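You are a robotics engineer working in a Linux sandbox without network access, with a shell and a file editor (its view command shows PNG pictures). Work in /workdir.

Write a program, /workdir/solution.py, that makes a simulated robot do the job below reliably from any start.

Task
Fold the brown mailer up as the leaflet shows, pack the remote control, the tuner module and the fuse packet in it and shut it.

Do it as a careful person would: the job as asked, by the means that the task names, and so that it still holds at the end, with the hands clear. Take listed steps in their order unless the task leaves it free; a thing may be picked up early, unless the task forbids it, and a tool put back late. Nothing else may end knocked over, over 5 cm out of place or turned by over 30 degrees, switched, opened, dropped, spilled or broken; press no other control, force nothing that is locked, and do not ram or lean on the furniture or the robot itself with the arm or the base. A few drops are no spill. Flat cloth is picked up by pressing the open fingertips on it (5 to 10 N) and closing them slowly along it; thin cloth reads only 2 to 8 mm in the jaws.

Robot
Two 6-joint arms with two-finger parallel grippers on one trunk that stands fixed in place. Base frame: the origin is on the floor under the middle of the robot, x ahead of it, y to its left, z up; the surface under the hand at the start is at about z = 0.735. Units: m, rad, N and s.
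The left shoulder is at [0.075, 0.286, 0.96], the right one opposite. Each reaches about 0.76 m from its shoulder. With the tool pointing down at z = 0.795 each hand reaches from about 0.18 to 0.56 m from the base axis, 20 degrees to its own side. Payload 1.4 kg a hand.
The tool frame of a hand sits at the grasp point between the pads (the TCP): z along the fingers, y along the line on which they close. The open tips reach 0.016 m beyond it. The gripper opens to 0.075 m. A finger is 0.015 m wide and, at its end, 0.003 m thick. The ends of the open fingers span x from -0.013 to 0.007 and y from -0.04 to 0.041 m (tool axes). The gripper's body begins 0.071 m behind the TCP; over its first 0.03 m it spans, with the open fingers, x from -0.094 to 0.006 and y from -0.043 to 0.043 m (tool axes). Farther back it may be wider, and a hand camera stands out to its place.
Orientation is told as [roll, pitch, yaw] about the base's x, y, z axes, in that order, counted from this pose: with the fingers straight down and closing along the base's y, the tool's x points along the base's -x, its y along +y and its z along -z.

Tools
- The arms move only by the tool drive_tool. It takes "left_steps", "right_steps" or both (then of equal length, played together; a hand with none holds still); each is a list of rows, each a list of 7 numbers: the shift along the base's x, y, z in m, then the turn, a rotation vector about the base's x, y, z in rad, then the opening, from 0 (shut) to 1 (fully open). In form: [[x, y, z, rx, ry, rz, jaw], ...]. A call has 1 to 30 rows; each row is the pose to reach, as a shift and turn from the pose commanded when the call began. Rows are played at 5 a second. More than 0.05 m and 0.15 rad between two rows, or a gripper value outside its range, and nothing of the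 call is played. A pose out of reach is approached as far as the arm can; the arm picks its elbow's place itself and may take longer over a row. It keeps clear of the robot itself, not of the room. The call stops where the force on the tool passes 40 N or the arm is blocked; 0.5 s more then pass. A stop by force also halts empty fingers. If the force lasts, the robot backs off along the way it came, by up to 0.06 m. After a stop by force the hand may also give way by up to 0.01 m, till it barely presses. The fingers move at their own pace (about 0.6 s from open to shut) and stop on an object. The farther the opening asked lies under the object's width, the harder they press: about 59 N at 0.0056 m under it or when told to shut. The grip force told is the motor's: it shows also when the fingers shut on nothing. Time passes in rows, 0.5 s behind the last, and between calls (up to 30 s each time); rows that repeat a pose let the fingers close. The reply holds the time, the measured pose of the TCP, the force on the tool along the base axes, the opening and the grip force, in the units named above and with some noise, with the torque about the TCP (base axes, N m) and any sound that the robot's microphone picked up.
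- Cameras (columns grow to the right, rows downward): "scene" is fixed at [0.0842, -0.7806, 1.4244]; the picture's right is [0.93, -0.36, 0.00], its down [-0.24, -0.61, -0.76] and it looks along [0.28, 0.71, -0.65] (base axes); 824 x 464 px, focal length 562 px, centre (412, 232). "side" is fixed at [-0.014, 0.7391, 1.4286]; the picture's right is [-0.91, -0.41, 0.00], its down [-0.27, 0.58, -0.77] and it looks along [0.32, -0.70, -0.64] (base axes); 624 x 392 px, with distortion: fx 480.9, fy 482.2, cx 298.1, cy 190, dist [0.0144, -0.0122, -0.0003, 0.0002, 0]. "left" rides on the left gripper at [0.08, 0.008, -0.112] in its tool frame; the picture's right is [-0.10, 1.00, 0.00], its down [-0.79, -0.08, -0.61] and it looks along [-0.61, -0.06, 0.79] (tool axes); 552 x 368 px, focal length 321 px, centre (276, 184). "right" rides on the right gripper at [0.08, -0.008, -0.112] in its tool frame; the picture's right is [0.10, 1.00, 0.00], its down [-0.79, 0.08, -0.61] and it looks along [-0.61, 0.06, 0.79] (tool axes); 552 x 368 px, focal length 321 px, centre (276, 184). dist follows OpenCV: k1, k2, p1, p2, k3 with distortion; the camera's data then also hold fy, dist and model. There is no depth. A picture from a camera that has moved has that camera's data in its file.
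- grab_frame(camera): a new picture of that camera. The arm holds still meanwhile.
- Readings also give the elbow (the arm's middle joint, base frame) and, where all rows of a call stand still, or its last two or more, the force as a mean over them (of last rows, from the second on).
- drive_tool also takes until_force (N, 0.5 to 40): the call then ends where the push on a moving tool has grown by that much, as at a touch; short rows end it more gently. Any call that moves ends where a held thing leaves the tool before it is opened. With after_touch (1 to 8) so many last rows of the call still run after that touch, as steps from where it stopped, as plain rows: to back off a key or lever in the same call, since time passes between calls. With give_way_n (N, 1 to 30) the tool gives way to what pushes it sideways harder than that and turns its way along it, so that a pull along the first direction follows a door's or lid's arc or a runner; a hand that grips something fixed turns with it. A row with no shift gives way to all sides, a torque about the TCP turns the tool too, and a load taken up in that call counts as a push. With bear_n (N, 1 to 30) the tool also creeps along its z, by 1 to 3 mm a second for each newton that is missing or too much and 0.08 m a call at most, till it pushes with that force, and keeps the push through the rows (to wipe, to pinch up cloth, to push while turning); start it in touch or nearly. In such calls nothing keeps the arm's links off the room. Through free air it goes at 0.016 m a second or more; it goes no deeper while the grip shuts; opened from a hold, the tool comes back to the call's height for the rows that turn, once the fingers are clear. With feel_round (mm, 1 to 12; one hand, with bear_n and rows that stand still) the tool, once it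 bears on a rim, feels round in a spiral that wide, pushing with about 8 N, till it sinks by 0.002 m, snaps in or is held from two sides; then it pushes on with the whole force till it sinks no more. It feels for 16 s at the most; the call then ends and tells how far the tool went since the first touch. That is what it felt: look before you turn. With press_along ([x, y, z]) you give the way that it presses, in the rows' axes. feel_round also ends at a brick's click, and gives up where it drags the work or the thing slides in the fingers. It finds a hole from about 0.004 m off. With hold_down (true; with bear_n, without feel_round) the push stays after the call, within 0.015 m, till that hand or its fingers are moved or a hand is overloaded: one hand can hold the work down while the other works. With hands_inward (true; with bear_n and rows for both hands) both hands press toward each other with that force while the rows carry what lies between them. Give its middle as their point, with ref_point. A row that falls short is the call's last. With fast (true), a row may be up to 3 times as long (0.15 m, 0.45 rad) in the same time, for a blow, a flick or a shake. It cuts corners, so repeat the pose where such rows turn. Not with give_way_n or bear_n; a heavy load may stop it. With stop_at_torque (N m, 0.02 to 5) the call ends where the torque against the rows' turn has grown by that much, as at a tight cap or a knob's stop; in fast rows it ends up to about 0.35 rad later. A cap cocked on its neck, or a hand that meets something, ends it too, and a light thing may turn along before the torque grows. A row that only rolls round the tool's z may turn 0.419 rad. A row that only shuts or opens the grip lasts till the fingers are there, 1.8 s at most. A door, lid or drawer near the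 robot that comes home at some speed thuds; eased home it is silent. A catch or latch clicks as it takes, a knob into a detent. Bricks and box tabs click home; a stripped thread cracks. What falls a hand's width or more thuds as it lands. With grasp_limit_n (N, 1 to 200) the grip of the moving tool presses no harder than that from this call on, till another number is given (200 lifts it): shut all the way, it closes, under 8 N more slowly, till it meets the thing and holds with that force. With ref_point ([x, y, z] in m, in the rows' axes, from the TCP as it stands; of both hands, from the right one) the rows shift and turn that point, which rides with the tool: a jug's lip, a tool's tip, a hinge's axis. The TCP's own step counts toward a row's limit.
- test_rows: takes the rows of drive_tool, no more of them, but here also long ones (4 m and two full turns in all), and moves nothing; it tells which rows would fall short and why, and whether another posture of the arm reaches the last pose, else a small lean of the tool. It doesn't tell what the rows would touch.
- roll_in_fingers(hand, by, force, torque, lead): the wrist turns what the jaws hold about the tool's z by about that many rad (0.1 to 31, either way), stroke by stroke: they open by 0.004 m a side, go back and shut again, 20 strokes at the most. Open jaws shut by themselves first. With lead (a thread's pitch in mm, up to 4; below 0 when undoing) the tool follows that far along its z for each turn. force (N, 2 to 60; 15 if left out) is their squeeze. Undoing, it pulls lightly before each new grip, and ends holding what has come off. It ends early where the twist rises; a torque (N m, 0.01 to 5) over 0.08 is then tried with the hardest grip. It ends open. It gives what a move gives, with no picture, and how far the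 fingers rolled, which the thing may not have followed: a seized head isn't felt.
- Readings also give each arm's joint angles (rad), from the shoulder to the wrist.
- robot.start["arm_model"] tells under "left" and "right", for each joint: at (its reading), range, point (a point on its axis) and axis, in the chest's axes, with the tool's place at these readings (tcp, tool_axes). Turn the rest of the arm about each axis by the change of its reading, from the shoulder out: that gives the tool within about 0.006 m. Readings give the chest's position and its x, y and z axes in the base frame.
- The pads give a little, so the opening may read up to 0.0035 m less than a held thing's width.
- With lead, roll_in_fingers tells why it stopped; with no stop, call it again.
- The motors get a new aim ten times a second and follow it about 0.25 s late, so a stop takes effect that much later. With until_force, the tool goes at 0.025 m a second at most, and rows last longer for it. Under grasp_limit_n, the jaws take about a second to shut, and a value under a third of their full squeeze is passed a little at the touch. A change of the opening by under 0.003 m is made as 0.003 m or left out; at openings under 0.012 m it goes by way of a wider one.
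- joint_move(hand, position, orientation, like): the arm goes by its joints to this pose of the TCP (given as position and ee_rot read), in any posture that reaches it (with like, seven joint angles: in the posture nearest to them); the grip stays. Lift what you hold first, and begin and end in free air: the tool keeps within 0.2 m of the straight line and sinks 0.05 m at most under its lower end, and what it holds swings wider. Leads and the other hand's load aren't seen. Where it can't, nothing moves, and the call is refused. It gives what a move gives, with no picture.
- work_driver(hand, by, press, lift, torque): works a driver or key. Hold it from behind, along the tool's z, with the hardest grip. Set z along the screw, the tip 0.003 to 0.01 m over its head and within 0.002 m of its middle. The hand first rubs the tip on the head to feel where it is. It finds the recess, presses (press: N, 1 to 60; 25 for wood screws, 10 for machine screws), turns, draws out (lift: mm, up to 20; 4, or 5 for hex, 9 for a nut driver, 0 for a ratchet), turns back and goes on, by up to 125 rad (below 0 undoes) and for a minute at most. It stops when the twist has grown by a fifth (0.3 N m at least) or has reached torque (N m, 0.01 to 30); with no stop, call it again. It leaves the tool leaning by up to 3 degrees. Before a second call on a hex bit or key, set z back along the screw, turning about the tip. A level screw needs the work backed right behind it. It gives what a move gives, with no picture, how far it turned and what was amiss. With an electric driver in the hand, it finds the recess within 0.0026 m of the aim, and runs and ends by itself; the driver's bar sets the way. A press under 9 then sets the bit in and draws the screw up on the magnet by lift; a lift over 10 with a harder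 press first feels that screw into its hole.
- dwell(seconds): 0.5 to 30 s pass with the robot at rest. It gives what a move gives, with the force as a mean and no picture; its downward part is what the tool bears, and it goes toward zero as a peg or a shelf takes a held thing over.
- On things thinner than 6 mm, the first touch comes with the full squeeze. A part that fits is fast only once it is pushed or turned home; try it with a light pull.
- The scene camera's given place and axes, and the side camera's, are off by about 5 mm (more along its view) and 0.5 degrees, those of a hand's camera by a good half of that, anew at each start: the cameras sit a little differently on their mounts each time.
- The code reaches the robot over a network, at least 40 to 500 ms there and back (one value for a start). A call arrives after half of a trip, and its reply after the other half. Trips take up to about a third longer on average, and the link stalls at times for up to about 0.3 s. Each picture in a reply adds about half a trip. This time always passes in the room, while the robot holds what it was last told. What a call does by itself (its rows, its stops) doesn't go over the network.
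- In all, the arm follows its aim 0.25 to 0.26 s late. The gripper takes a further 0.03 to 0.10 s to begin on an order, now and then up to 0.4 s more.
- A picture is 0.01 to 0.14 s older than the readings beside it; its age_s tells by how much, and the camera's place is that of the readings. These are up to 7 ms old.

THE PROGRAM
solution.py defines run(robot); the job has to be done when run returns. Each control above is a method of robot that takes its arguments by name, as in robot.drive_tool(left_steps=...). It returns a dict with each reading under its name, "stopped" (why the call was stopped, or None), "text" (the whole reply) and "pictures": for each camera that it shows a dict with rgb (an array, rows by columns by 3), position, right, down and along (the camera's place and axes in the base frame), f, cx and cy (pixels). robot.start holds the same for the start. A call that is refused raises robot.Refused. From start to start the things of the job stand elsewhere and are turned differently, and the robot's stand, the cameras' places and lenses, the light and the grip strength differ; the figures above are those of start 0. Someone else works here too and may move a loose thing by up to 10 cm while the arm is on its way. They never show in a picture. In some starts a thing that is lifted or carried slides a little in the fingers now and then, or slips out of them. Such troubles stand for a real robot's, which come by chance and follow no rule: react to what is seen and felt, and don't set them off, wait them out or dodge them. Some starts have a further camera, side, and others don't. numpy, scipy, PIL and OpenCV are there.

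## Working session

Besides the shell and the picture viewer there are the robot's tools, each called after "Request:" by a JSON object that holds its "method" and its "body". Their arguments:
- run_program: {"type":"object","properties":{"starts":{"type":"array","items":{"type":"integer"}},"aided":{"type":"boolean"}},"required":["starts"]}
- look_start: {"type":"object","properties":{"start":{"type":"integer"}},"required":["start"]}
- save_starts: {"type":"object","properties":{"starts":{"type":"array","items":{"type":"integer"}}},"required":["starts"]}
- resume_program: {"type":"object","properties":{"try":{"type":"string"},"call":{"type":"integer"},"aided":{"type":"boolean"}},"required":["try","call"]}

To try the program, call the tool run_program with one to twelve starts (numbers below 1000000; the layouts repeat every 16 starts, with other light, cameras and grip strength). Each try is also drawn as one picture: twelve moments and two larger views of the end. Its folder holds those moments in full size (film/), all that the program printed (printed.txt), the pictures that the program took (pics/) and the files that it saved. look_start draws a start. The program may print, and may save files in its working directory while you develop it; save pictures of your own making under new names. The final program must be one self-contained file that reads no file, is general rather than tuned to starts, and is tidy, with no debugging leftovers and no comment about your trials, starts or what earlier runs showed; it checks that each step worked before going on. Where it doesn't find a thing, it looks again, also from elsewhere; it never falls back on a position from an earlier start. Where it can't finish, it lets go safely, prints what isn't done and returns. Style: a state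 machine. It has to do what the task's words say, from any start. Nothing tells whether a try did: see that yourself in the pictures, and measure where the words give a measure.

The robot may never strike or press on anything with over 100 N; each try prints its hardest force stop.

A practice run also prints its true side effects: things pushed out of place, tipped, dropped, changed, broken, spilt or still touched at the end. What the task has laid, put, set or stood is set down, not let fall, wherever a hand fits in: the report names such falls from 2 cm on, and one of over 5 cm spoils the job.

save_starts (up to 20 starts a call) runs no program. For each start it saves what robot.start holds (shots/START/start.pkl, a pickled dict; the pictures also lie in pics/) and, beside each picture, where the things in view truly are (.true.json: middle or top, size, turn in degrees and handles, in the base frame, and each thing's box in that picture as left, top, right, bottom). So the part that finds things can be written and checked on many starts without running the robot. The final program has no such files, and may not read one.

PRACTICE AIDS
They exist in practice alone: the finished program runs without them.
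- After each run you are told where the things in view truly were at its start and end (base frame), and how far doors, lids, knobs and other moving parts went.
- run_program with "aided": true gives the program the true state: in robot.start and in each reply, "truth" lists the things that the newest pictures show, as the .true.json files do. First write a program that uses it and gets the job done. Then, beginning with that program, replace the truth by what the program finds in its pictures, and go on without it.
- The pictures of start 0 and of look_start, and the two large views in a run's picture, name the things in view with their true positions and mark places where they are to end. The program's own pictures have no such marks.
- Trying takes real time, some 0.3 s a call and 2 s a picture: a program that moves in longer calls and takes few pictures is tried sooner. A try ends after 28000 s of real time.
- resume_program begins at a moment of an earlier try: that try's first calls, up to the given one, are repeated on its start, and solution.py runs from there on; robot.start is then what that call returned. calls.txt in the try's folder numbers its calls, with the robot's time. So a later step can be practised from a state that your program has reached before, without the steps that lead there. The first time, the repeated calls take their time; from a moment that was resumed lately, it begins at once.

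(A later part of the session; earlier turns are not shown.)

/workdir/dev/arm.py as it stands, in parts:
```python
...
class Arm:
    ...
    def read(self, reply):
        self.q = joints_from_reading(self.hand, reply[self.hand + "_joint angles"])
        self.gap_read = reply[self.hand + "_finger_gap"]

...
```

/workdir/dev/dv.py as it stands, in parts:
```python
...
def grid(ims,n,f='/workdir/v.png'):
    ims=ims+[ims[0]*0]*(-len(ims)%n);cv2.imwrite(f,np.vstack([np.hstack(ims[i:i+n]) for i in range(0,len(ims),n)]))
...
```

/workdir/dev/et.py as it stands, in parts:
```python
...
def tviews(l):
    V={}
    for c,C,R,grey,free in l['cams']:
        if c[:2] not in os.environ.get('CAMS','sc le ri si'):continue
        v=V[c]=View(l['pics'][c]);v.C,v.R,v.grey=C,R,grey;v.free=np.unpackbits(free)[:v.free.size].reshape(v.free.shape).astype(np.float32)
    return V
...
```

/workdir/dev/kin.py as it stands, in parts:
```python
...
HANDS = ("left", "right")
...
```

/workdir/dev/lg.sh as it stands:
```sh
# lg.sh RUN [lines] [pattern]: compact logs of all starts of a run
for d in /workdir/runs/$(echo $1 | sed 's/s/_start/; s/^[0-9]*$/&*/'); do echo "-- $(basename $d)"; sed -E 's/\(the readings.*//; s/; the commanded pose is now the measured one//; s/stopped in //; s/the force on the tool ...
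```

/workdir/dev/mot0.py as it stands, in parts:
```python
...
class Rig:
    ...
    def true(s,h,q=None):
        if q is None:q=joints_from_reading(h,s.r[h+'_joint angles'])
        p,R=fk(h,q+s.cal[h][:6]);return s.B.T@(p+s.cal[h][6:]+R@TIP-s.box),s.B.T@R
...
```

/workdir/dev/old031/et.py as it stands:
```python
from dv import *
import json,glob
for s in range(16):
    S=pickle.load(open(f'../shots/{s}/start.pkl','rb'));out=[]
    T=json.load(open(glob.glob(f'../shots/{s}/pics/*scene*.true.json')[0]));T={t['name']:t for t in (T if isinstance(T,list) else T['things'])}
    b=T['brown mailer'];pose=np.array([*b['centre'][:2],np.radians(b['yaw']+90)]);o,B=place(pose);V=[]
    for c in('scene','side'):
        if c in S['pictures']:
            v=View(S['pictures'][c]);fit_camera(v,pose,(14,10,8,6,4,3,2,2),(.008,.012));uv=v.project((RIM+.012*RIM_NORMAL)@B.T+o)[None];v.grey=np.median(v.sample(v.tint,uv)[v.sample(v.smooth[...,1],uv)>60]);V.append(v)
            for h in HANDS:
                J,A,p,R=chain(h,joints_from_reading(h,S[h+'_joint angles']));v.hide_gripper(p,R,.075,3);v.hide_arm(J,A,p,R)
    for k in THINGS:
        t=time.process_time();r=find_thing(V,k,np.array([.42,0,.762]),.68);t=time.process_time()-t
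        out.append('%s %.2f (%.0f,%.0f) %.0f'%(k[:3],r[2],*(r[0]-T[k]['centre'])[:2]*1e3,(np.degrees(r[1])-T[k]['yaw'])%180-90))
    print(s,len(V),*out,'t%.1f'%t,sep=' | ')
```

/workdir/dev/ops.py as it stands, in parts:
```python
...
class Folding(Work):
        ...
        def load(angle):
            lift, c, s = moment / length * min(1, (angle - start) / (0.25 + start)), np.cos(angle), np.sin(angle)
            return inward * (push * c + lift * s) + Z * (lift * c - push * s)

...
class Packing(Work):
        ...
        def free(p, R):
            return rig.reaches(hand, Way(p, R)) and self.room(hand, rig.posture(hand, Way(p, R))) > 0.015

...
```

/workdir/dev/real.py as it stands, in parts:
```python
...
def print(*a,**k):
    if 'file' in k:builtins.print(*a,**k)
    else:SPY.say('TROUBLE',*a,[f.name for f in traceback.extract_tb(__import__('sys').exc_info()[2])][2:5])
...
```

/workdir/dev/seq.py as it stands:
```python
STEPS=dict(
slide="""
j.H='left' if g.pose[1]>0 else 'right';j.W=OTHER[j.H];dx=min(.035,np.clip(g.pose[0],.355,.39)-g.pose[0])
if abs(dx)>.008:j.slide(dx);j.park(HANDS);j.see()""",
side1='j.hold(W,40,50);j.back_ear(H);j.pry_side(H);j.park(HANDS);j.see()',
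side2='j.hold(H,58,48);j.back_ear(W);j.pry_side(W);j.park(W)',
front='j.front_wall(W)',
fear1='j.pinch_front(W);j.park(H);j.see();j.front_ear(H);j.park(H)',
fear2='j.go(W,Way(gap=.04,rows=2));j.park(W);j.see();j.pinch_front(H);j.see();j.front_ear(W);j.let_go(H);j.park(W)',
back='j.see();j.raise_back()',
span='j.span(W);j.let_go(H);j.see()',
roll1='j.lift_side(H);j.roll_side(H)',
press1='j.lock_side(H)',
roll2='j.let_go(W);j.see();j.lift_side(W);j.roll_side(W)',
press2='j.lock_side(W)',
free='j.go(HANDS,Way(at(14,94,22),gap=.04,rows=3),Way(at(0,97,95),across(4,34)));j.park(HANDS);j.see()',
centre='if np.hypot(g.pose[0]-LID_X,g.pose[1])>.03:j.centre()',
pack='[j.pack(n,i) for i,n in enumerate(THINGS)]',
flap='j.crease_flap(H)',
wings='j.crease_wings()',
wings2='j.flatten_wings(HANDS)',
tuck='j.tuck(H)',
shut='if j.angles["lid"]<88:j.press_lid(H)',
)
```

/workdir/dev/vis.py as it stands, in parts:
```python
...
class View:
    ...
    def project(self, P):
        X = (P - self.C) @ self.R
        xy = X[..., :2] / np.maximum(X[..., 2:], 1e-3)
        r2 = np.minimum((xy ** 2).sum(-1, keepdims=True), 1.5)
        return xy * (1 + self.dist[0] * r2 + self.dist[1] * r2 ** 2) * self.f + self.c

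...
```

```bash
cd /workdir && python3 - <<'E'
import json,glob
for f in glob.glob('shots/8/pics/*scene*.true.json'):
    d=json.load(open(f))
    for t in (d if isinstance(d,list) else d.get('things',d)):
        s=json.dumps(t)
        if any(k in s for k in('fuse','tuner','remote')):print(s[:400])
E
cat dev/df.py; cat dev/et.py; cat dev/real.py; cat dev/dbg.py
```

```text
{"name": "remote control", "centre": [0.419, 0.387, 0.754], "size": [0.042, 0.146, 0.016], "yaw": -159.0, "tilt": 0, "foot_top_z": [0.746, 0.762], "box": [333, 332, 366, 422]}
{"name": "tuner module", "centre": [0.575, -0.282, 0.754], "size": [0.046, 0.092, 0.016], "yaw": 179.0, "tilt": 0, "foot_top_z": [0.746, 0.762], "box": [360, 135, 388, 158]}
{"name": "fuse packet", "centre": [0.358, -0.346, 0.754], "size": [0.04, 0.062, 0.016], "yaw": -142.0, "tilt": 0, "foot_top_z": [0.746, 0.762], "box": [453, 134, 479, 152]}
"""df.py RUNDIRS: builds /tmp/d3/RUN.pkl with every search for a thing."""
from tr import *
import os,base64
os.makedirs('/tmp/d3',exist_ok=True)
for d in sys.argv[1:]:
    out=[];P={};t=0;T={};off=None
    for n,k,r in load(d+'/log.pkl'):
        if n=='grab_frame':P[k['camera']]=r['pictures'][k['camera']]
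        if n=='note' and k=='see':
            pose=r['pose']
            if off is None:off=pose[:2]-T['brown mailer']['centre'][:2]
        elif n=='note' and k=='find':out.append(dict(r,t=t,pose=pose,pics={c[0]:P[c[0]] for c in r['cams']},true=(np.array(T[r['name']]['centre'])+[*off,0],np.radians(T[r['name']]['yaw']+90))))
        elif n!='note':t=r.get('t',t);T.update({x['name']:x for x in r.get('truth',[])})
    pickle.dump(out,open('/tmp/d3/'+os.path.basename(d).replace('_start','s')+'.pkl','wb'))
"""et.py RUN ... : scores of all searches; et.py RUN:i draws one."""
from dv import *
import glob,multiprocessing
def tviews(l):
    V={}
    for c,C,R,grey,free in l['cams']:
        if c[:2] not in os.environ.get('CAMS','sc le ri si'):continue
        v=V[c]=View(l['pics'][c]);v.C,v.R,v.grey=C,R,grey;v.free=np.unpackbits(free)[:v.free.size].reshape(v.free.shape).astype(np.float32)
    return V
_m=match_top
def match_top(*a):
    global LAST;LAST=_m(*a);return LAST
import dv;dv.match_top=match_top
def one(n):
    o=[]
    for i,l in enumerate(pickle.load(open(f'/tmp/d3/{n}.pkl','rb'))):
        if 'lim' not in l:
            l['lim']={};r=l['reach'];l['reach']=np.array((.04,.07) if r<.1 else (r-.02,)*2)
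            if r>.5:l.update(reach=(.27,.56),centre=np.append(DS(n)[0]['pose'][:2]+[.08,0],l['centre'][2]),lim=dict(least=.2,barred=[(l['pose'],.085)]))
        f=find_thing(list(tviews(l).values()),l['name'],l['centre'],l['reach'],**l['lim']);l['reach']=l['reach'][1];s,p,y=LAST
        if f:p,y=f
        d=np.linalg.norm(p[:2]-l['true'][0][:2])*1e3;a=abs((np.degrees(y-l['true'][1])+90)%180-90);o.append((n,i,l['name'][0],l['reach'],s,d,a,bool(f)))
    return o
if ':' in sys.argv[1]:
    ims=[]
    for a in sys.argv[1:]:
        n,i=a.split(':');l=pickle.load(open(f'/tmp/d3/{n}.pkl','rb'))[int(i)];V=tviews(l);p=l['true'][0]+[0,0,.007]
        for c,v in V.items():
            im=v.rgb[...,::-1].copy();im[...,0]=np.where(v.free>0,im[...,0],im[...,0]//2+60);uv=v.project(p[None])[0];k=240/(v.f[0]*.25/np.linalg.norm(v.C-p))
            im=cv2.warpAffine(im,np.array([[k,0,120-k*uv[0]],[0,k,90-k*uv[1]]]),(240,180),flags=cv2.INTER_CUBIC)
            if im.mean()>10:cv2.putText(im,f'{a} {c} %.2f'%_m([v],l['name'],np.append(p[:2],l['centre'][2]),.01,.001,[l['true'][1]])[0],(3,13),0,.45,(0,255,255),1);ims.append(im)
    grid(ims,4)
else:
    names=sorted(os.path.basename(f)[:-4] for a in sys.argv[1:] for f in glob.glob(f'/tmp/d3/{a}*.pkl'))
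    with multiprocessing.Pool(2) as P:O=sum(P.map(one,names),[])
    for t in 'rtf':
        for lo,hi in((.5,1),(.1,.2),(0,.1)):
            S=[o for o in O if o[2]==t and lo<o[3]<hi];G=[o for o in S if o[5]<14 and o[6]<12 and o[7]]
            print(t,hi,len(S),np.percentile([o[4] for o in G],(0,10,50)).round(2),*['%s:%d(%.2f,%.0f,%.0f)%s'%(o[0][4:],o[1],*o[4:7],'!'*o[7]) for o in S if o not in G])


import inspect,traceback,base64,builtins
class Stop(Exception):pass
def short(k):return ''.join(w[0] for w in k.split()) if ' ' in k else k
_Fit=Fit
def Fit(views,expected,spread):
    cams=[(v.name,v.C,v.R,v.grey) for v in views];f=_Fit(views,expected,spread);r=SPY;g=RIG
    if AIDED:r.dwell(seconds=.5)
    st=[x.function for x in inspect.stack()[2:4]];true=f.figures.copy()
    if AIDED:
        if not hasattr(g,'offset'):g.offset=g.pose-r.pose()
        p=r.pose()+g.offset;true=np.array([p[0]*1e3,p[1]*1e3,np.degrees(p[2])]+[r.fresh[k]['now'] if k in r.fresh else f.figures[i+3] for i,k in enumerate(FIGURES[3:])])
    else:r.T.update({k:{'now':a} for k,a in zip(FIGURES[3:],true[3:])})
    e=f.figures-true
    r.say(st[0],'(%.0f,%.0f,%.0f)'%tuple(true[:3]),r.angles(),*['q%.2f'%f.quality]*int(f.quality<.68),*['?%s%+.0f'%(short(FIGURES[k]),e[k]) for k in range(19) if abs(e[k])>(3.5,3.5,1.5,3,5)[min(k,4)]])
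    r.dump('see',dict(tag=st[0],fresh=list(r.fresh),true=true,expected=expected,spread=spread,got=f.figures,cams=cams,arms={h:(a.q,a.heading,a.errors,a.gap_read) for h,a in g.arms.items()},pose=np.array([*true[:2]/1e3,np.radians(true[2])])))
    return f
_look=Rig.look
def look(s,c):v=_look(s,c);v.name=c;return v
Rig.look=look
_find=find_thing
def find_thing(views,name,centre,reach,**lim):
    f=_find(views,name,centre,reach,**lim);t=SPY.T.get(name)
    SPY.dump('find',dict(name=name,centre=centre,reach=reach,lim=lim,cams=[(v.name,v.C,v.R,v.grey,np.packbits(v.free>.5)) for v in views],got=f))
    SPY.say('find',name[:4],reach[1],f and (mm(f[0][:2]-t['centre'][:2]-RIG.offset[:2])+'%.0f'%((np.degrees(f[1])-t['yaw'])%180-90) if t else '')+' at'+mm(f[0][:2]-RIG.pose[:2]));return f
def print(*a,**k):
    if 'file' in k:builtins.print(*a,**k)
    else:SPY.say('TROUBLE',*a,[f.name for f in traceback.extract_tb(__import__('sys').exc_info()[2])][2:5])
def run(robot):
    global SPY,RIG,AIDED
    r=SPY=Spy(robot);AIDED='truth' in robot.start
    if STATE:
        g=RIG=Rig.__new__(Rig);g.robot=r;j=Job(g);A,G,JJ,r.T,r.n=pickle.loads(base64.b64decode(STATE));g.__dict__.update(G);j.__dict__.update(JJ);g.arms={};r.angles()
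        for h in HANDS:g.arms[h]=Arm.__new__(Arm);g.arms[h].__dict__.update(A[h])
    else:g=RIG=Rig(r);j=Job(g)
    names=list(STATES)
    def wrap(n,f):
        def state(s):
            r.dump('state',(n,r.n,base64.b64encode(pickle.dumps(({h:a.__dict__ for h,a in g.arms.items()},{k:v for k,v in g.__dict__.items() if k not in('robot','arms')},{k:v for k,v in j.__dict__.items() if k not in('rig','go')},r.T,r.n))).decode()))
            if n=='place_blank':r.say('cal',[(len(a.sights),round(a.misfit)) for a in g.arms.values()],list(g.greys)[2:])
            if names.index(n)>names.index(LAST):raise Stop
            r.say('==',n,r.n);return f(s)
        return state
    exec(PRE,globals(),dict(r=r,g=g,j=j))
    for n in names:setattr(Job,n,wrap(n,getattr(Job,n)))
    try:r.say('END',j.work(FIRST))
    except Stop:r.say('END stop')
    except Exception:r.say('CRASH',traceback.format_exc()[-500:])


import pickle,time
SHORT={'front wall':'front','back wall':'back','lid':'lid','tuck flap':'flap'}
for h in HANDS: SHORT.update({h+' front ear':h+' front ear',h+' back ear':h+' back ear',h+' lid wing':h+' wing',h+' outer wall':h+' outer',h+' wall top':h+' top',h+' inner wall':h+' inner'})
class Spy:
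    """Development wrapper: logs every call with the truth."""
    verbose=False
    def __init__(s,robot,f=None):
        s._r=robot;s.start=robot.start;s.Refused=robot.Refused;s.f=f or open('log.txt','w');s.p=None if f else open('log.pkl','wb');s.T={};s.t=0;s.n=0;s._see(robot.start);s.shown={}
        s._d('start',{},robot.start)
    def _d(s,*x):
        if s.p: pickle.dump(x,s.p);s.p.flush()
    def _see(s,r):
        s.fresh={SHORT.get(t['name'].replace('brown mailer ',''),t['name']):t for t in r.get('truth',[])};s.T.update(s.fresh);s.t=r.get('t',s.t)
    def __getattr__(s,n):
        def f(**k):
            s.n+=1;r=getattr(s._r,n)(**k);s._see(r);s._d(n,k,r)
            if n not in('grab_frame','test_rows'):
                ex=[l for l in r['text'].split('\n') if not l.startswith(('t:','left_','right_','chest','stop')) and 'allow a turn' not in l]
                if s.verbose: s.say('   ',s.angles(),*[h[0]+mm(np.array(r[h+'_contact_force'])/1e3)+'%.0f'%(r[h+'_finger_gap']*1e3) for h in HANDS])
                if ex or r['stopped']: s.say('!',r['stopped'] or '',*ex)
            return r
        return f
    def say(s,*a): print('%.0f'%s.t,*a,file=s.f,flush=True)
    def dump(s,tag,x): s._d('note',tag,x)
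    def angles(s):
        o=[]
        for k,t in s.T.items():
            if 'now' in t and abs(t['now']-s.shown.get(k,0))>2.5: s.shown[k]=t['now'];o.append((''.join(w[0] for w in k.split()) if ' ' in k else k)+'=%.0f'%t['now'])
        return ' '.join(o)
    def pose(s): b=s.T['brown mailer'];return np.array([*b['centre'][:2],np.radians((b['yaw']+180)%180-90)])
def mm(v): return '('+','.join('%.0f'%(x*1e3) for x in v)+')'
def note(g,tag):
    r=g.robot;p=r.pose();b=r.T['brown mailer']
    r.say(tag,*[h[0]+mm(g.at(h)[0]-g.at(h,True)[0])+'F()' for h in HANDS],mm([*p[:2],b['centre'][2]-.747]),'%.0f'%np.degrees(p[2]),r.angles())
```

```bash
cd /workdir/dev && ls ../runs | sed 's/_start.*//' | uniq -c | tail -12 | tr '\n' ';'; echo; cat ../runs/042_start300/log.txt | grep -n -A12 "lift_side" | cut -c1-200 | head -50; for d in ../runs/03[689]_* ../runs/042_*; do awk -v n=$(basename $d) '/lift_side/{t=$1;w=1} w&&/click/{printf "%s:%d ", n, $1-t; w=0}' $d/log.txt; done | sed 's/_start/s/g'
```

```text
     10 033;      1 034;      1 035;     12 036;      1 037;     12 038;     12 039;     12 040;     10 041;     12 042;      1 043;     12 044;
31:384 lift_side (403,1,0)  ?lfe+9
32-394 ! stopped in row 8 (right hand): the held thing left the tool; the commanded pose is now the measured one
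33-401 ! stopped in row 22 (right hand): the held thing left the tool; the commanded pose is now the measured one
34-409 !  heard: click, click
35-409 == second_side 182
36-421 second_side (403,1,0) lfe=77 ri=89 rt=91 ro=90 rfe=90 rbe=90
37:438 lift_side (403,1,0) 
38-449 ! stopped in row 1 (left hand): the held thing left the tool; the commanded pose is now the measured one
39-461 !  heard: click, click
40-461 == release 200
41-478 release (404,1,0) lo=90 lfe=90 lt=90 li=90 lbe=90
42-478 == pack 210
43-478 find remo 0.56 (1,-2)0 at(-4,401)
44-490 find remo 0.11 (-3,1)0 at(-8,404)
45-519 lay (400,2,0) 
46-519 find remo 0.07 (-1,2)-0 at(6,2)
47-519 == pack 233
48-519 find tune 0.56 (4,3)-1 at(109,-237)
49-533 find tune 0.11 (2,1)0 at(107,-239)
036s49:25 036s49:24 036s51:23 036s51:28 036s52:25 036s52:24 036s54:23 036s54:30 036s56:20 036s56:23 036s58:23 036s58:23 036s59:24 036s59:22 036s60:21 036s60:24 036s61:30 036s61:25 036s62:32 036s62:23 036s63:22 036s63:27 038s64:25 038s64:27 038s65:27 038s65:23 038s66:23 038s66:29 038s67:30 038s67:25 038s68:23 038s68:21 038s69:30 038s69:23 038s70:29 038s70:24 038s71:23 038s71:23 038s73:22 038s73:22 038s77:21 038s77:23 038s78:19 038s78:21 039s106:24 039s106:25 039s72:25 039s72:24 039s75:22 039s75:23 039s76:22 039s76:21 039s79:23 039s79:23 039s80:22 039s80:28 039s81:39 039s81:22 039s82:22 039s82:24 039s83:21 039s83:21 039s85:38 039s85:22 039s89:24 039s89:22 039s90:25 039s90:25 042s300:25 042s300:23 042s301:23 042s301:23 042s302:28 042s302:23 042s303:29 042s303:23 042s304:23 042s304:22 042s305:22 042s305:23 042s306:31 042s306:30 042s307:22 042s307:22 042s308:23 042s308:23 042s309:24 042s309:25 042s310:22 042s310:23 042s311:23 042s311:23 
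```

```bash
cd /workdir/dev && grep -c blocked ../runs/03[689]_*/log.txt ../runs/04[12]_*/log.txt | grep -v ':0' | sed 's/..\/runs\///;s/.log.txt//' | tr '\n' ' '; echo; sh lg.sh 039s81 99 | grep -A8 lift_side | head -12;  sh lg.sh 039s85 99 | grep -A8 lift_side | head -12; grep -h blocked ../runs/03[689]_*/log.txt ../runs/04[12]_*/log.txt | cut -c1-200 | head; cat tr.py | head -40
```

```text
036_start50:4 036_start56:8 042_start306:1 
332 lift_side (409,-65,0) ro=3 ?lfe+5
341 ! row 7 (right hand): left
348 ! row 22 (right hand): left
371 !  heard: click, click
379 second_side (409,-65,-1) lfe=80 rfe=90 ro=90 rt=90 ri=90 rbe=90
393 lift_side (409,-64,0) front=88 ?front+5
403 ! row 9 (left hand): left
415 !  heard: click, click
428 release (410,-65,-1) lfe=90 lo=90 lt=90 li=89
442 find remo 0.56 None
446 find remo 0.56 (-2,-1)1 at(-12,291)
453 find remo 0.11 (-4,-0)1 at(-14,292)
291 lift_side (402,0,1)  ?lfe+6
300 ! row 8 (right hand): left
306 ! row 22 (right hand): left
329 !  heard: click, click
337 second_side (402,0,1) lfe=76 rfe=90 ri=90 rt=90 ro=90 rbe=90
360 ! row 8 (left hand): left
366 ! row 22 (left hand): left
373 !  heard: click, click
386 release (403,-1,0) lfe=90 lo=90 lt=89 li=90
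418 ! stopped in row 3 (left hand): the arm was blocked; the commanded pose is now the measured one
424 ! stopped in row 1 (left hand): the arm was blocked; the commanded pose is now the measured one
431 ! stopped in row 1 (left hand): the arm was blocked; the commanded pose is now the measured one
431 TROUBLE raising the back wall and locking one side wall: stopped in row 1 (left hand): the arm was blocked ['first_side', 'close_side', 'roll_side']
498 ! stopped in row 12 (right hand): the arm was blocked (hand on something outside); the commanded pose is now the measured one
505 ! stopped in row 1 (right hand): the arm was blocked (hand on something outside); the commanded pose is now the measured one
510 ! stopped in row 1 (right hand): the arm was blocked (hand on something outside); the commanded pose is now the measured one
510 TROUBLE bending the tuck flap: stopped in row 1 (right hand): the arm was blocked (hand on something outside) ['bend_flap', 'crease_flap', 'go']
531 ! stopped in row 12 (right hand): the arm was blocked (hand on something outside); the commanded pose is now the measured one
537 ! stopped in row 1 (right hand): the arm was blocked (hand on something outside); the commanded pose is now the measured one
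import pickle,glob,sys,numpy as np
from kin import *
np.set_printoptions(precision=0,suppress=True,linewidth=200)
def load(f):
    o=[]
    with open(f,'rb') as p:
        while 1:
            try:o.append(pickle.load(p))
            except EOFError:return o
def calls(d):
    cmd={};q={}
    for n,k,r in load(d+'/log.pkl'):
        if n in('note','grab_frame','test_rows'):continue
        new={h:joints_from_reading(h,r[h+'_joint angles']) for h in HANDS}
        if n=='joint_move': cmd[k['hand']]=(np.array(k['position']),Rot.from_euler('xyz',k['orientation']).as_matrix()@DOWN)
        if n=='drive_tool':
            for h in HANDS:
                if h+'_steps' in k:
                    p0,R0=cmd[h];P=[(p0+s[:3],rexp(s[3:6])@R0) for s in k[h+'_steps']]
                    bad=r['stopped'] or 'out of reach' in r['text']
                    if not bad: yield h,q[h],np.array([ik(h,*cmd[h])]+[ik(h,*x) for x in P]),new[h],r
                    cmd[h]=fk(h,new[h]) if bad else P[-1]
        q=new
if __name__=='__main__':
  for d in sys.argv[1:]:
    for h,q0,C,q1,r in calls(d):
        pts,ax,p,R=chain(h,q1)
        print('%3.0f'%r['t'],h[0],'cmd-q',(C[-1]-q1)*1e3,'last',(C[-1]-C[-2])*1e3,'moved',(q1-q0)*1e3,'g',gravity_torque(pts,ax,R)[1:5]*10,'z%.0f'%((p[2]-.761)*1e3),np.array(r['left_contact_force']),np.array(r['left_position'])*1e3)
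```

```bash
cd /workdir/dev && for d in ../runs/019* ../runs/02[0-5]* ../runs/030*; do echo "$(basename $d): $(tail -n 3 $d/log.txt | cut -c1-170 | tr '\n' '|')"; done | cut -c1-480; cat many.sh; cat s1.py | head -60
```

```text
019_start8: 330     ro=51 lo=52 lbe=80 l(-4,0,0)40 r(-4,0,-1)40|330 <module> l(-3,1,-1)F(-4,0,0) r(-4,-1,-1)F(-4,0,-1) (360,-1,39) 4 |330 == end 214|
020_start8: 331     ro=51 lo=51 lbe=80 l(-2,1,-0)40 r(-3,-1,-0)40|331 <module> l(-3,1,-2)F(-2,1,-0) r(-4,-2,-2)F(-3,-1,-0) (367,0,39) 3 |331 == end 206|
021_start8: 282     rt=64 ri=91 l(-10,-0,18)71 r(-2,-2,4)40|282 <module> l(13,2,-11)F(-10,-0,18) r(-4,-0,-2)F(-2,-2,4) (413,9,0) 1 |282 == end 172|
022_start8: 330     rt=37 ro=52 ri=68 front=76 li=69 rbe=81 back=51 l(-2,-1,-1)40 r(-3,-0,-2)40|330 <module> l(-3,2,-2)F(-2,-1,-1) r(-4,1,-2)F(-3,-0,-2) (291,-117,44) 21 |330 == end 202|
023_start8: 305 <module> l(15,3,-12)F(-12,0,22) r(-7,1,-6)F(-2,-2,1) (414,10,0) 1 |307      l(-8,-1,18)71 r(4,5,-2)9|307 == end 181|
024_start8: 364     ro=51 front=77 lo=51 lbe=82 l(-3,0,-1)40 r(-4,1,-0)40|364 <module> l(-6,3,-7)F(-3,0,-1) r(-3,-0,-2)F(-4,1,-0) (378,7,40) -2 |364 == end 212|
025_start8: 296 <module> l(14,2,-12)F(-9,-0,17) r(-3,-4,-3)F(-1,-2,2) (414,9,0) 1 rt=66 ri=93|298     ri=109 l(-8,-1,16)71 r(1,2,7)13|298 == end 174|
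030_start0: 315 == press1 201|394 TROUBLE Trouble('the tabs do not click home') ['lock_side']|397 run l(-4,-4,-4)F(-1,5,12) r(20,-8,-16)F(-5,-0,11) (407,-24,0) 5 lt=72 li=102|
030_start1: 385 ! stopped in row 4 (left hand): the force on the tool passed its limit at 40 N (the readings are from after the stop); the commanded pose is now the measured one|385 TROUBLE Trouble('a move was cut short') ['lock_side', 'go', 'move', 'play']|388 run l(0,8,1)F(-1,-2,4) r(1,1,1)F(0,-2,3) (404,-106,0) -6 lfe=79 lt=26 li=154 back=42 rbe=88|
030_start10: 288 ! stopped in row 11 (left hand): the force on the tool passed its limit at 40 N (the readings are from after the stop); the commanded pose is now the measured one|288 TROUBLE Trouble('a move was cut short') ['roll_side', 'go', 'move', 'play']|290 run l(-7,0,0)F(-1,-1,-0) r(1,0,1)F(0,0,1) (399,-29,0) -9 ro=0 rbe=52 back=45|
030_start15: 35 ! stopped in row 16 (left hand): the force on the tool passed its limit at 40 N (the readings are from after the stop); the commanded pose is now the measured one|35 TROUBLE Trouble('a move was cut short') ['back_ear', 'pry', 'go', 'move', 'play']|37 run l(-0,-0,0)F(-1,0,-0) r(-1,2,1)F(-0,-2,6) (378,40,0) 0 |
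030_start3: 436 pack l(0,1,3)F(-0,0,-1) r(-5,-1,-3)F(2,2,1) (394,110,0) -5 |444 TROUBLE Trouble('the right hand does not reach [0.39  0.122 0.846]') ['pack', 'go', 'move', 'stretch', 'joints']|446 run l(0,1,4)F(-0,-0,-1) r(-5,-3,-3)F(-0,-0,-2) (394,110,0) -5 |
030_start6: 298 ! stopped in row 9 (right hand): the force on the tool passed its limit at 41 N (the readings are from after the stop); the commanded pose is now the measured one|298 TROUBLE Trouble('a move was cut short') ['clasp', 'go', 'move', 'play']|301 run l(-0,0,0)F(-2,3,4) r(-1,2,1)F(-1,0,4) (402,-44,0) -4 lo=9 lfe=51 front=86 rfe=118|
# many.sh "layouts" first last lines
for n in $1; do echo $n; done | xargs -P2 -I{} sh -c "OMP_NUM_THREADS=1 FR=/tmp/f{}.pkl python3 s1.py {} $2 $3 > /tmp/o{} 2>&1"
for n in $1; do echo "-- $n"; sed -E 's/ l\([^)]*\)F\([^)]*\) r\([^)]*\)F\([^)]*\)//; s/TOUCH //; s/["{}'"'"']//g' /tmp/o$n | tail -n ${4:-99} | cut -c1-150; done
"""s1.py LAYOUT FIRST LAST: runs these states in the surrogate, from the saved state before FIRST."""
from sur import *
import inspect,traceback
for f in('vis','fit','things','arm','ops','job','dbg'):exec(compile(open(f'/workdir/dev/{f}.py').read(),f,'exec'))
class J(Job):
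    def locate(s,views,n,centre,reach,floor=BOARD_Z,**k):
        t=s.rig.robot.T[n];return (np.array([*t['centre'][:2],floor+.002]),np.radians(t['yaw']+90)) if np.linalg.norm(t['centre'][:2]-centre[:2])<np.max(reach) else None
    def pry(s,hands,hinge,inward,*a,**k):
        Job.pry(s,hands,hinge,inward,*a,**k)
        if inward[0] and sim.angles()['front']<3:sim.setbox({'front':24});s.rig.robot.dwell(seconds=.2)
    def see(s,*a,**k):
        r=s.rig.robot;g=s.rig;N=r._r.rng.standard_normal
        g.pose=r.pose()+noise*N(3)*[1e-3,1e-3,.005];s.angles.update({k:t['now']+noise*N() for k,t in r.T.items() if 'now' in t});note(g,inspect.stack()[1].function)
n=int(sys.argv[1]);names=list(STATES);a=names.index(sys.argv[2]);b=names.index(sys.argv[3]);noise=float(os.environ.get('NOISE',0));TRIES=int(os.environ.get('TRIES',1))
sim=Sim(n,seed=n);sim.every=.2;g=Rig(Spy(sim,sys.stdout));j=J(g);g.pose=g.robot.pose();g.look=lambda c:None;g.board=BOARD+g.pose
for h,arm in g.arms.items():arm.errors[6:9]=noise*1e-3*sim.rng.standard_normal(3);g.resync(h)
j.park(HANDS,0)
MF=('qpos_spring','jnt_stiffness','dof_damping','actuator_forcerange');DF=('qpos','qvel','ctrl');SF=('cmd','gap','hist','peak','latched')
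if a>1:
    M,D,t,Ss,g.arms,g.pose,jd=pickle.load(open(f'/tmp/st_{n}_{names[a]}.pkl','rb'));sim.d.time=t;sim.__dict__.update(Ss);j.__dict__.update(jd);sim.frames=[]
    for k in MF:getattr(sim.m,k)[:]=M[k]
    for k in DF:getattr(sim.d,k)[:]=D[k]
    g.take(g.robot.dwell(seconds=.1));g.robot.angles()
def wrap(name,f):
    def state(s):
        if not os.environ.get('PRE'):pickle.dump(({k:getattr(sim.m,k).copy() for k in MF},{k:getattr(sim.d,k).copy() for k in DF},sim.d.time,{k:getattr(sim,k) for k in SF},g.arms,g.pose,{k:v for k,v in j.__dict__.items() if k not in('rig','go')}),open(f'/tmp/st_{n}_{name}.pkl','wb'))
        if names.index(name)>b:sys.exit()
        try:return f(s)
        except Trouble as e:print('TROUBLE',[f'{f.name}:{f.lineno}' for f in traceback.extract_tb(e.__traceback__) if f.filename=='ops']);raise
    return state
for k in names:setattr(J,k,wrap(k,getattr(J,k)))
exec(os.environ.get('PRE',''))
try:print('END',j.work(names[a]))
finally: pickle.dump(sim.frames,open(os.environ.get('FR','/tmp/frames.pkl'),'wb'))
```

```bash
cd /workdir/dev && ls /tmp/d3 | tr '\n' ' ' | cut -c1-300; echo; python3 et.py 039s72:0 039s72:1 039s72:2 039s72:3 039s72:4 039s72:5 039s72:6 039s72:7 2>&1 | tail -3
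```

```text
036s49.pkl 036s51.pkl 036s52.pkl 036s54.pkl 036s56.pkl 036s58.pkl 036s59.pkl 036s60.pkl 036s61.pkl 036s62.pkl 036s63.pkl 038s64.pkl 038s65.pkl 038s66.pkl 038s67.pkl 038s68.pkl 038s69.pkl 038s70.pkl 038s71.pkl 038s73.pkl 038s74.pkl 038s77.pkl 038s78.pkl 

    n,i=a.split(':');l=pickle.load(open(f'/tmp/d3/{n}.pkl','rb'))[int(i)];V=tviews(l);p=l['true'][0]+[0,0,.007]
                                   ~~~~^^^^^^^^^^^^^^^^^^^^^^^^^
FileNotFoundError: [Errno 2] No such file or directory: '/tmp/d3/039s72.pkl'
```

View /workdir/v.png

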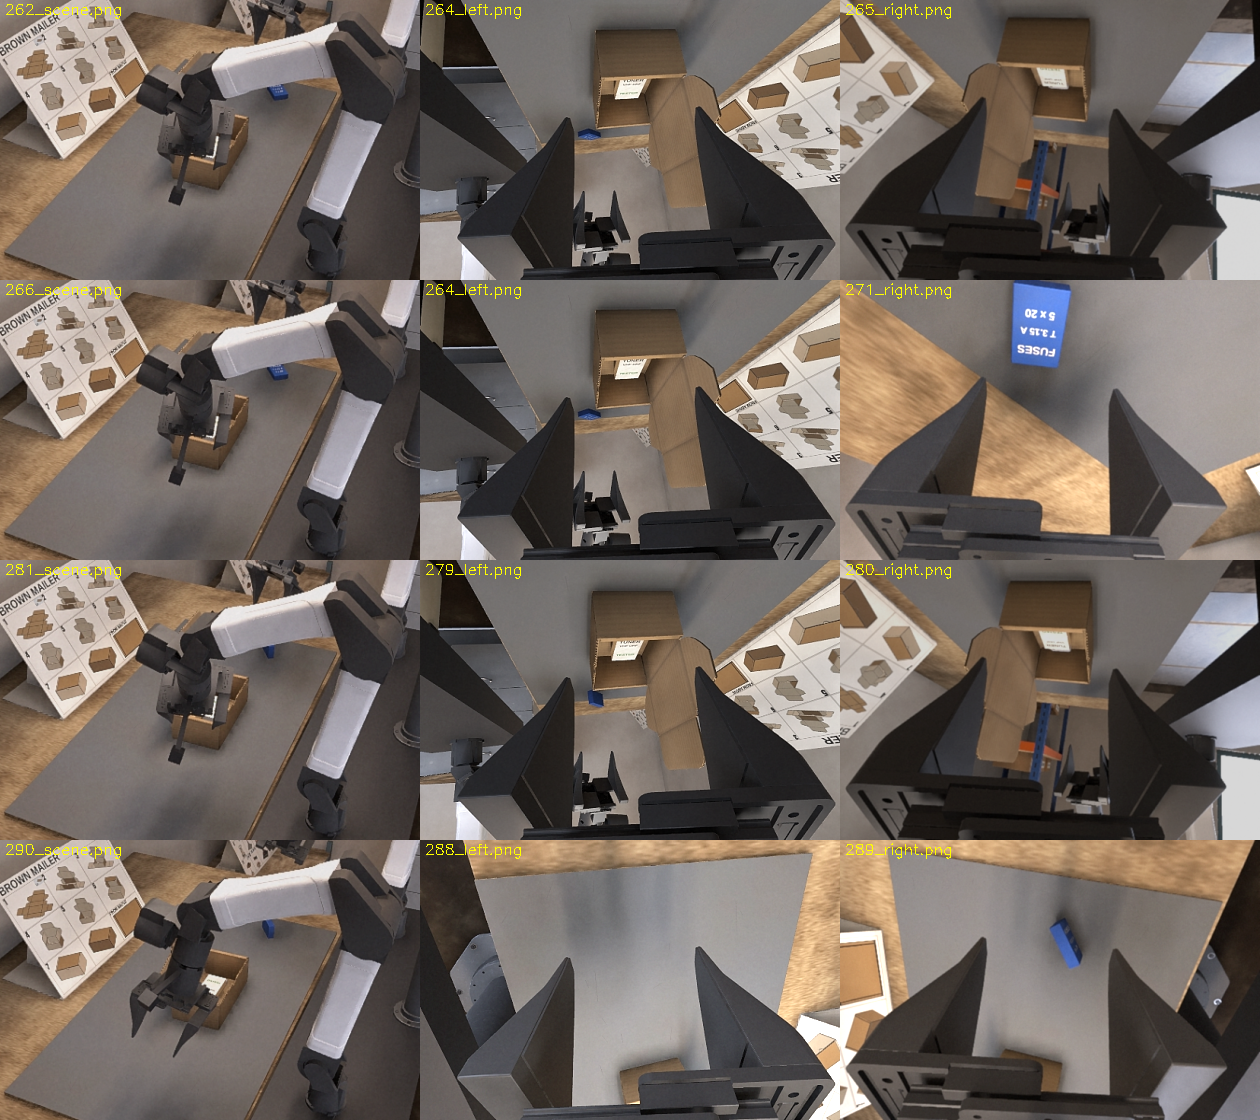

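```bash
cd /workdir/dev && python3 - <<'E'
import pickle
for i,l in enumerate(pickle.load(open('/tmp/d3/038s64.pkl','rb'))):print(i,l['name'][:3],l['reach'],end='; ')
E
python3 et.py 038s64:1 038s64:2 038s64:5 038s64:6 2>&1 | tail -3
```

```text
0 rem 0.68; 1 rem 0.13; 2 rem 0.07; 3 tun 0.68; 4 tun 0.13; 5 tun 0.07; 6 fus 0.68; 7 fus 0.13; 8 fus 0.07;     for c,C,R,grey in l['cams']:
    
TypeError: numpy.hypot() argument after * must be an iterable, not float
```

```bash
cd /workdir/dev && python3 df.py ../runs/042_start30[0-5] && python3 - <<'E'
import sys;sys.argv=['x']
exec(open('et.py').read().split("_m=match_top")[0])
ims=[]
for n in('042s300','042s301','042s303','042s304'):
  L=pickle.load(open(f'/tmp/d3/{n}.pkl','rb'))
  for name in('remote control','tuner module'):
    best=[]
    for l in L:
      if l['name']!=name or l['reach'][1]<.1:continue
      p=l['true'][0]
      for c,v in tviews(l).items():
        uv=v.project(p[None])[0]
        if c in HANDS and 20<uv[0]<530 and 20<uv[1]<350 and v.free[int(uv[1]),int(uv[0])]:
            k=300/(v.f[0]*.2/np.linalg.norm(v.C-p))
            best.append((np.linalg.norm(v.C-p),cv2.warpAffine(v.rgb[...,::-1].copy(),np.array([[k,0,150-k*uv[0]],[0,k,110-k*uv[1]]]),(300,220),flags=cv2.INTER_CUBIC)))
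    ims+=[b[1] for b in sorted(best,key=lambda b:b[0])[:2]]
grid(ims[:12],4)
E
```

```text
(no output)
```

View /workdir/v.png

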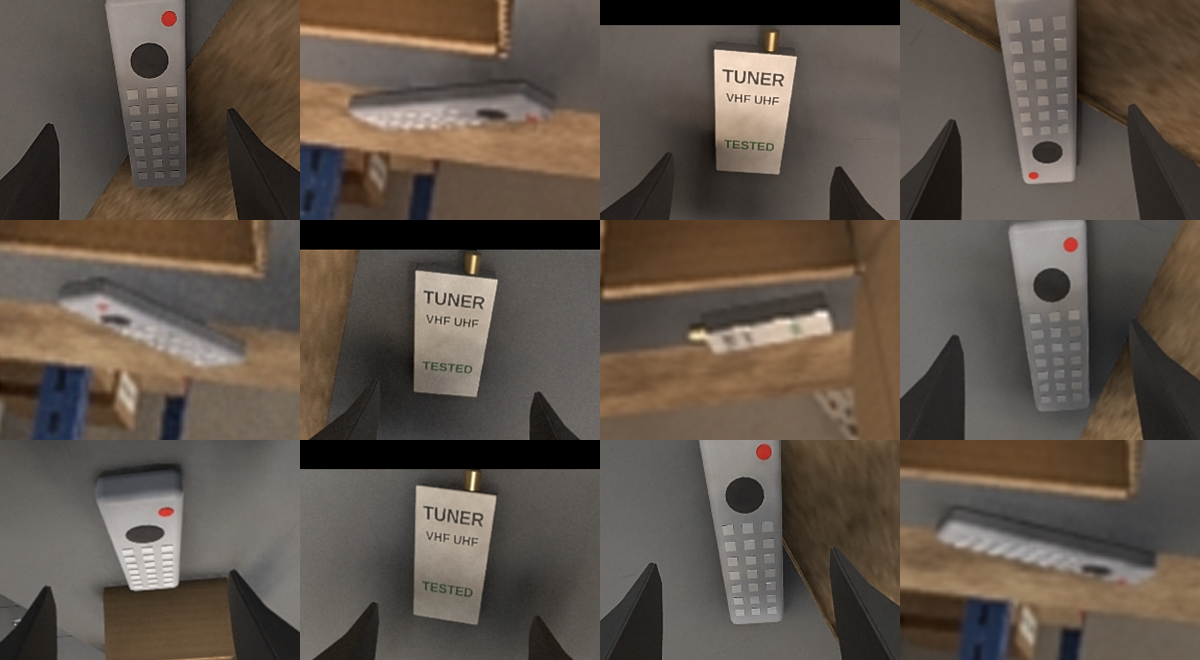

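```bash
cd /workdir/dev && for d in ../runs/03[3689]_* ../runs/04[12]_*; do awk -v n=$(basename $d) '/== pack/{w=1} /== bend_wings/{w=0} w&&/left the tool|TROUBLE|heard/{print n, $0}' $d/log.txt; done | sed -E 's/; the commanded.*one//; s/stopped in //; s/packing the three things: //' | cut -c1-170; grep -l squarely ../runs/04[04]_*/printed.txt | xargs grep squarely
```

```text
033_start33 606 TROUBLE the remote control is not squarely in the jaws ['pack', 'pick', 'check_held']
033_start33 607 ! row 1 (left hand): the held thing left the tool
033_start35 536 TROUBLE the tuner module is not seen in the tray ['pack', 'straighten']
033_start35 564 TROUBLE the tuner module is not seen in the tray ['pack', 'straighten']
033_start35 592 TROUBLE the tuner module is not seen in the tray ['pack', 'straighten']
033_start35 620 TROUBLE the tuner module is not seen in the tray ['pack', 'straighten']
033_start36 510 TROUBLE the fuse packet is not squarely in the jaws ['pack', 'pick', 'check_held']
036_start52 483 ! row 15 (left hand): the held thing left the tool
036_start52 485 TROUBLE the remote control is not squarely in the jaws ['pack', 'pick', 'check_held']
036_start56 510 TROUBLE bending the tuck flap: row 1 (right hand): the arm was blocked (hand on something outside) ['bend_flap', 'crease_flap', 'go']
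036_start56 542 TROUBLE bending the tuck flap: row 1 (right hand): the arm was blocked (hand on something outside) ['bend_flap', 'crease_flap', 'go']
036_start58 429 TROUBLE the tuner module is not squarely in the jaws ['pack', 'pick', 'check_held']
036_start62 527 ! row 5 (left hand): the held thing left the tool
036_start62 530 TROUBLE the remote control is not squarely in the jaws ['pack', 'carry_in', 'check_held']
039_start79 436 ! row 5 (left hand): the held thing left the tool
039_start79 439 TROUBLE the remote control is not squarely in the jaws ['pack', 'carry_in', 'check_held']
039_start79 462 ! row 1 (left hand): the held thing left the tool
039_start79 465 TROUBLE the remote control is not squarely in the jaws ['pack', 'carry_in', 'check_held']
039_start89 452 TROUBLE the tuner module is not squarely in the jaws ['pack', 'pick', 'check_held']
041_start209 583 ! row 15 (left hand): the held thing left the tool
041_start209 584 TROUBLE the remote control is not squarely in the jaws ['pack', 'pick', 'check_held']
041_start217 492 ! row 6 (right hand): the held thing left the tool
041_start217 496 TROUBLE the tuner module is not squarely in the jaws ['pack', 'carry_in', 'check_held']
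042_start302 462 TROUBLE the left hand does not reach [0.354 0.338 0.931] ['pack', 'pick', 'park']
042_start302 466 TROUBLE the left hand does not reach [0.354 0.338 0.931] ['park', 'move', 'stretch']
042_start302 468 TROUBLE the left hand does not reach [0.376 0.326 0.931] ['park', 'move', 'stretch']
042_start302 470 TROUBLE the left hand does not reach [0.398 0.314 0.931] ['park', 'move', 'stretch']
042_start303 460 ! row 6 (left hand): the held thing left the tool heard: thud
042_start303 462 TROUBLE the remote control is not squarely in the jaws ['pack', 'carry_in', 'check_held']
../runs/040_start209/printed.txt:packing the three things: the tuner module is not squarely in the jaws
../runs/044_start312/printed.txt:packing the three things: the fuse packet is not squarely in the jaws
../runs/044_start315/printed.txt:packing the three things: the tuner module is not squarely in the jaws
../runs/044_start326/printed.txt:packing the three things: the remote control is not squarely in the jaws
```

```bash
cd /workdir/dev && python3 - <<'E'
from tr import *
for d,t0,name in(('033_start36',510,'fuse packet'),('036_start58',429,'tuner module'),('039_start89',452,'tuner module'),('033_start33',606,'remote control'),('036_start52',485,'remote control'),('039_start79',436,'remote control'),('039_start79',462,'remote control')):
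    print(d);t=0
    for n,k,r in load('../runs/'+d+'/log.pkl'):
        if n=='note':continue
        t=r.get('t',t)
        if t0-7<t<t0+4 and n!='grab_frame':
            x=[x for x in r.get('truth',[]) if x['name']==name]
            print('  %.1f'%t,n,[round(r[h+'_finger_gap']*1e3,1) for h in HANDS],[r[h+'_gripper_force'] for h in HANDS],x and (x[0]['centre'],x[0]['yaw'],x[0]['tilt']))
E
```

```text
033_start36
  506.0 drive_tool [75.0, 74.5] [0.1, 0.1] ([0.402, -0.429, 0.754], 85.0, 0)
  510.0 drive_tool [75.0, 32.5] [0.1, 0.2] ([0.451, -0.361, 0.754], 85.0, 0)
  512.1 drive_tool [75.0, 32.5] [0.0, 0.0] ([0.451, -0.361, 0.754], 85.0, 0)
036_start58
  422.4 drive_tool [75.0, 74.8] [0.1, 0.0] ([0.625, -0.382, 0.754], 97.0, 0)
  425.4 drive_tool [75.0, 74.8] [0.0, 0.0] ([0.625, -0.382, 0.754], 97.0, 0)
  429.2 drive_tool [75.0, 38.9] [0.0, 0.0] ([0.662, -0.409, 0.754], 93.0, 0)
  431.1 drive_tool [75.0, 38.9] [0.0, 0.0] ([0.662, -0.409, 0.754], 93.0, 0)
039_start89
  448.0 drive_tool [74.9, 74.9] [0.0, 0.1] ([0.62, -0.247, 0.754], -112.0, 0)
  452.0 drive_tool [74.9, 38.8] [0.0, 0.0] ([0.651, -0.211, 0.754], -106.0, 0)
  454.0 drive_tool [74.9, 38.8] [0.0, 0.2] ([0.651, -0.211, 0.754], -106.0, 0)
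033_start33
  600.0 drive_tool [74.5, 74.5] [0.1, 0.1] ([0.396, 0.273, 0.754], 8.0, 0)
  602.2 drive_tool [74.5, 74.5] [0.1, 0.1] ([0.396, 0.273, 0.754], 8.0, 0)
  606.5 drive_tool [32.2, 74.5] [0.0, 0.1] ([0.395, 0.272, 0.754], 7.0, 0)
  607.1 drive_tool [34.5, 74.5] [0.1, 0.0] ([0.395, 0.272, 0.754], 7.0, 0)
  609.7 drive_tool [34.5, 74.5] [0.0, 0.1] ([0.395, 0.272, 0.754], 7.0, 0)
036_start52
  478.4 drive_tool [75.0, 75.0] [0.1, 0.1] ([0.408, 0.367, 0.754], -4.0, 0)
  483.3 drive_tool [34.3, 75.0] [0.0, 0.1] ([0.405, 0.368, 0.754], -5.0, 0)
  484.9 drive_tool [34.3, 75.0] [0.1, 0.1] ([0.405, 0.368, 0.754], -5.0, 0)
  487.2 drive_tool [34.3, 75.0] [0.1, 0.0] ([0.405, 0.368, 0.754], -5.0, 0)
039_start79
  429.7 drive_tool [41.3, 75.0] [57.3, 0.1] ([0.468, 0.422, 0.778], 108.0, 0)
  434.3 drive_tool [41.3, 75.0] [57.4, 0.0] ([0.373, 0.284, 0.861], -1.0, 12)
  436.1 drive_tool [34.5, 75.0] [0.0, 0.0] ([0.392, 0.216, 0.754], 0.0, 0)
  438.7 drive_tool [34.5, 75.0] [0.1, 0.1] ([0.392, 0.216, 0.754], 0.0, 0)
039_start79
  456.3 drive_tool [75.0, 75.0] [0.1, 0.0] ([0.392, 0.216, 0.754], 0.0, 0)
  461.4 drive_tool [41.5, 75.0] [0.3, 0.0] ([0.391, 0.216, 0.754], 1.0, 0)
  462.2 drive_tool [34.5, 75.0] [0.1, 0.1] ([0.391, 0.216, 0.754], 1.0, 0)
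  464.8 drive_tool [34.5, 75.0] [0.0, 0.0] ([0.391, 0.216, 0.754], 1.0, 0)
```

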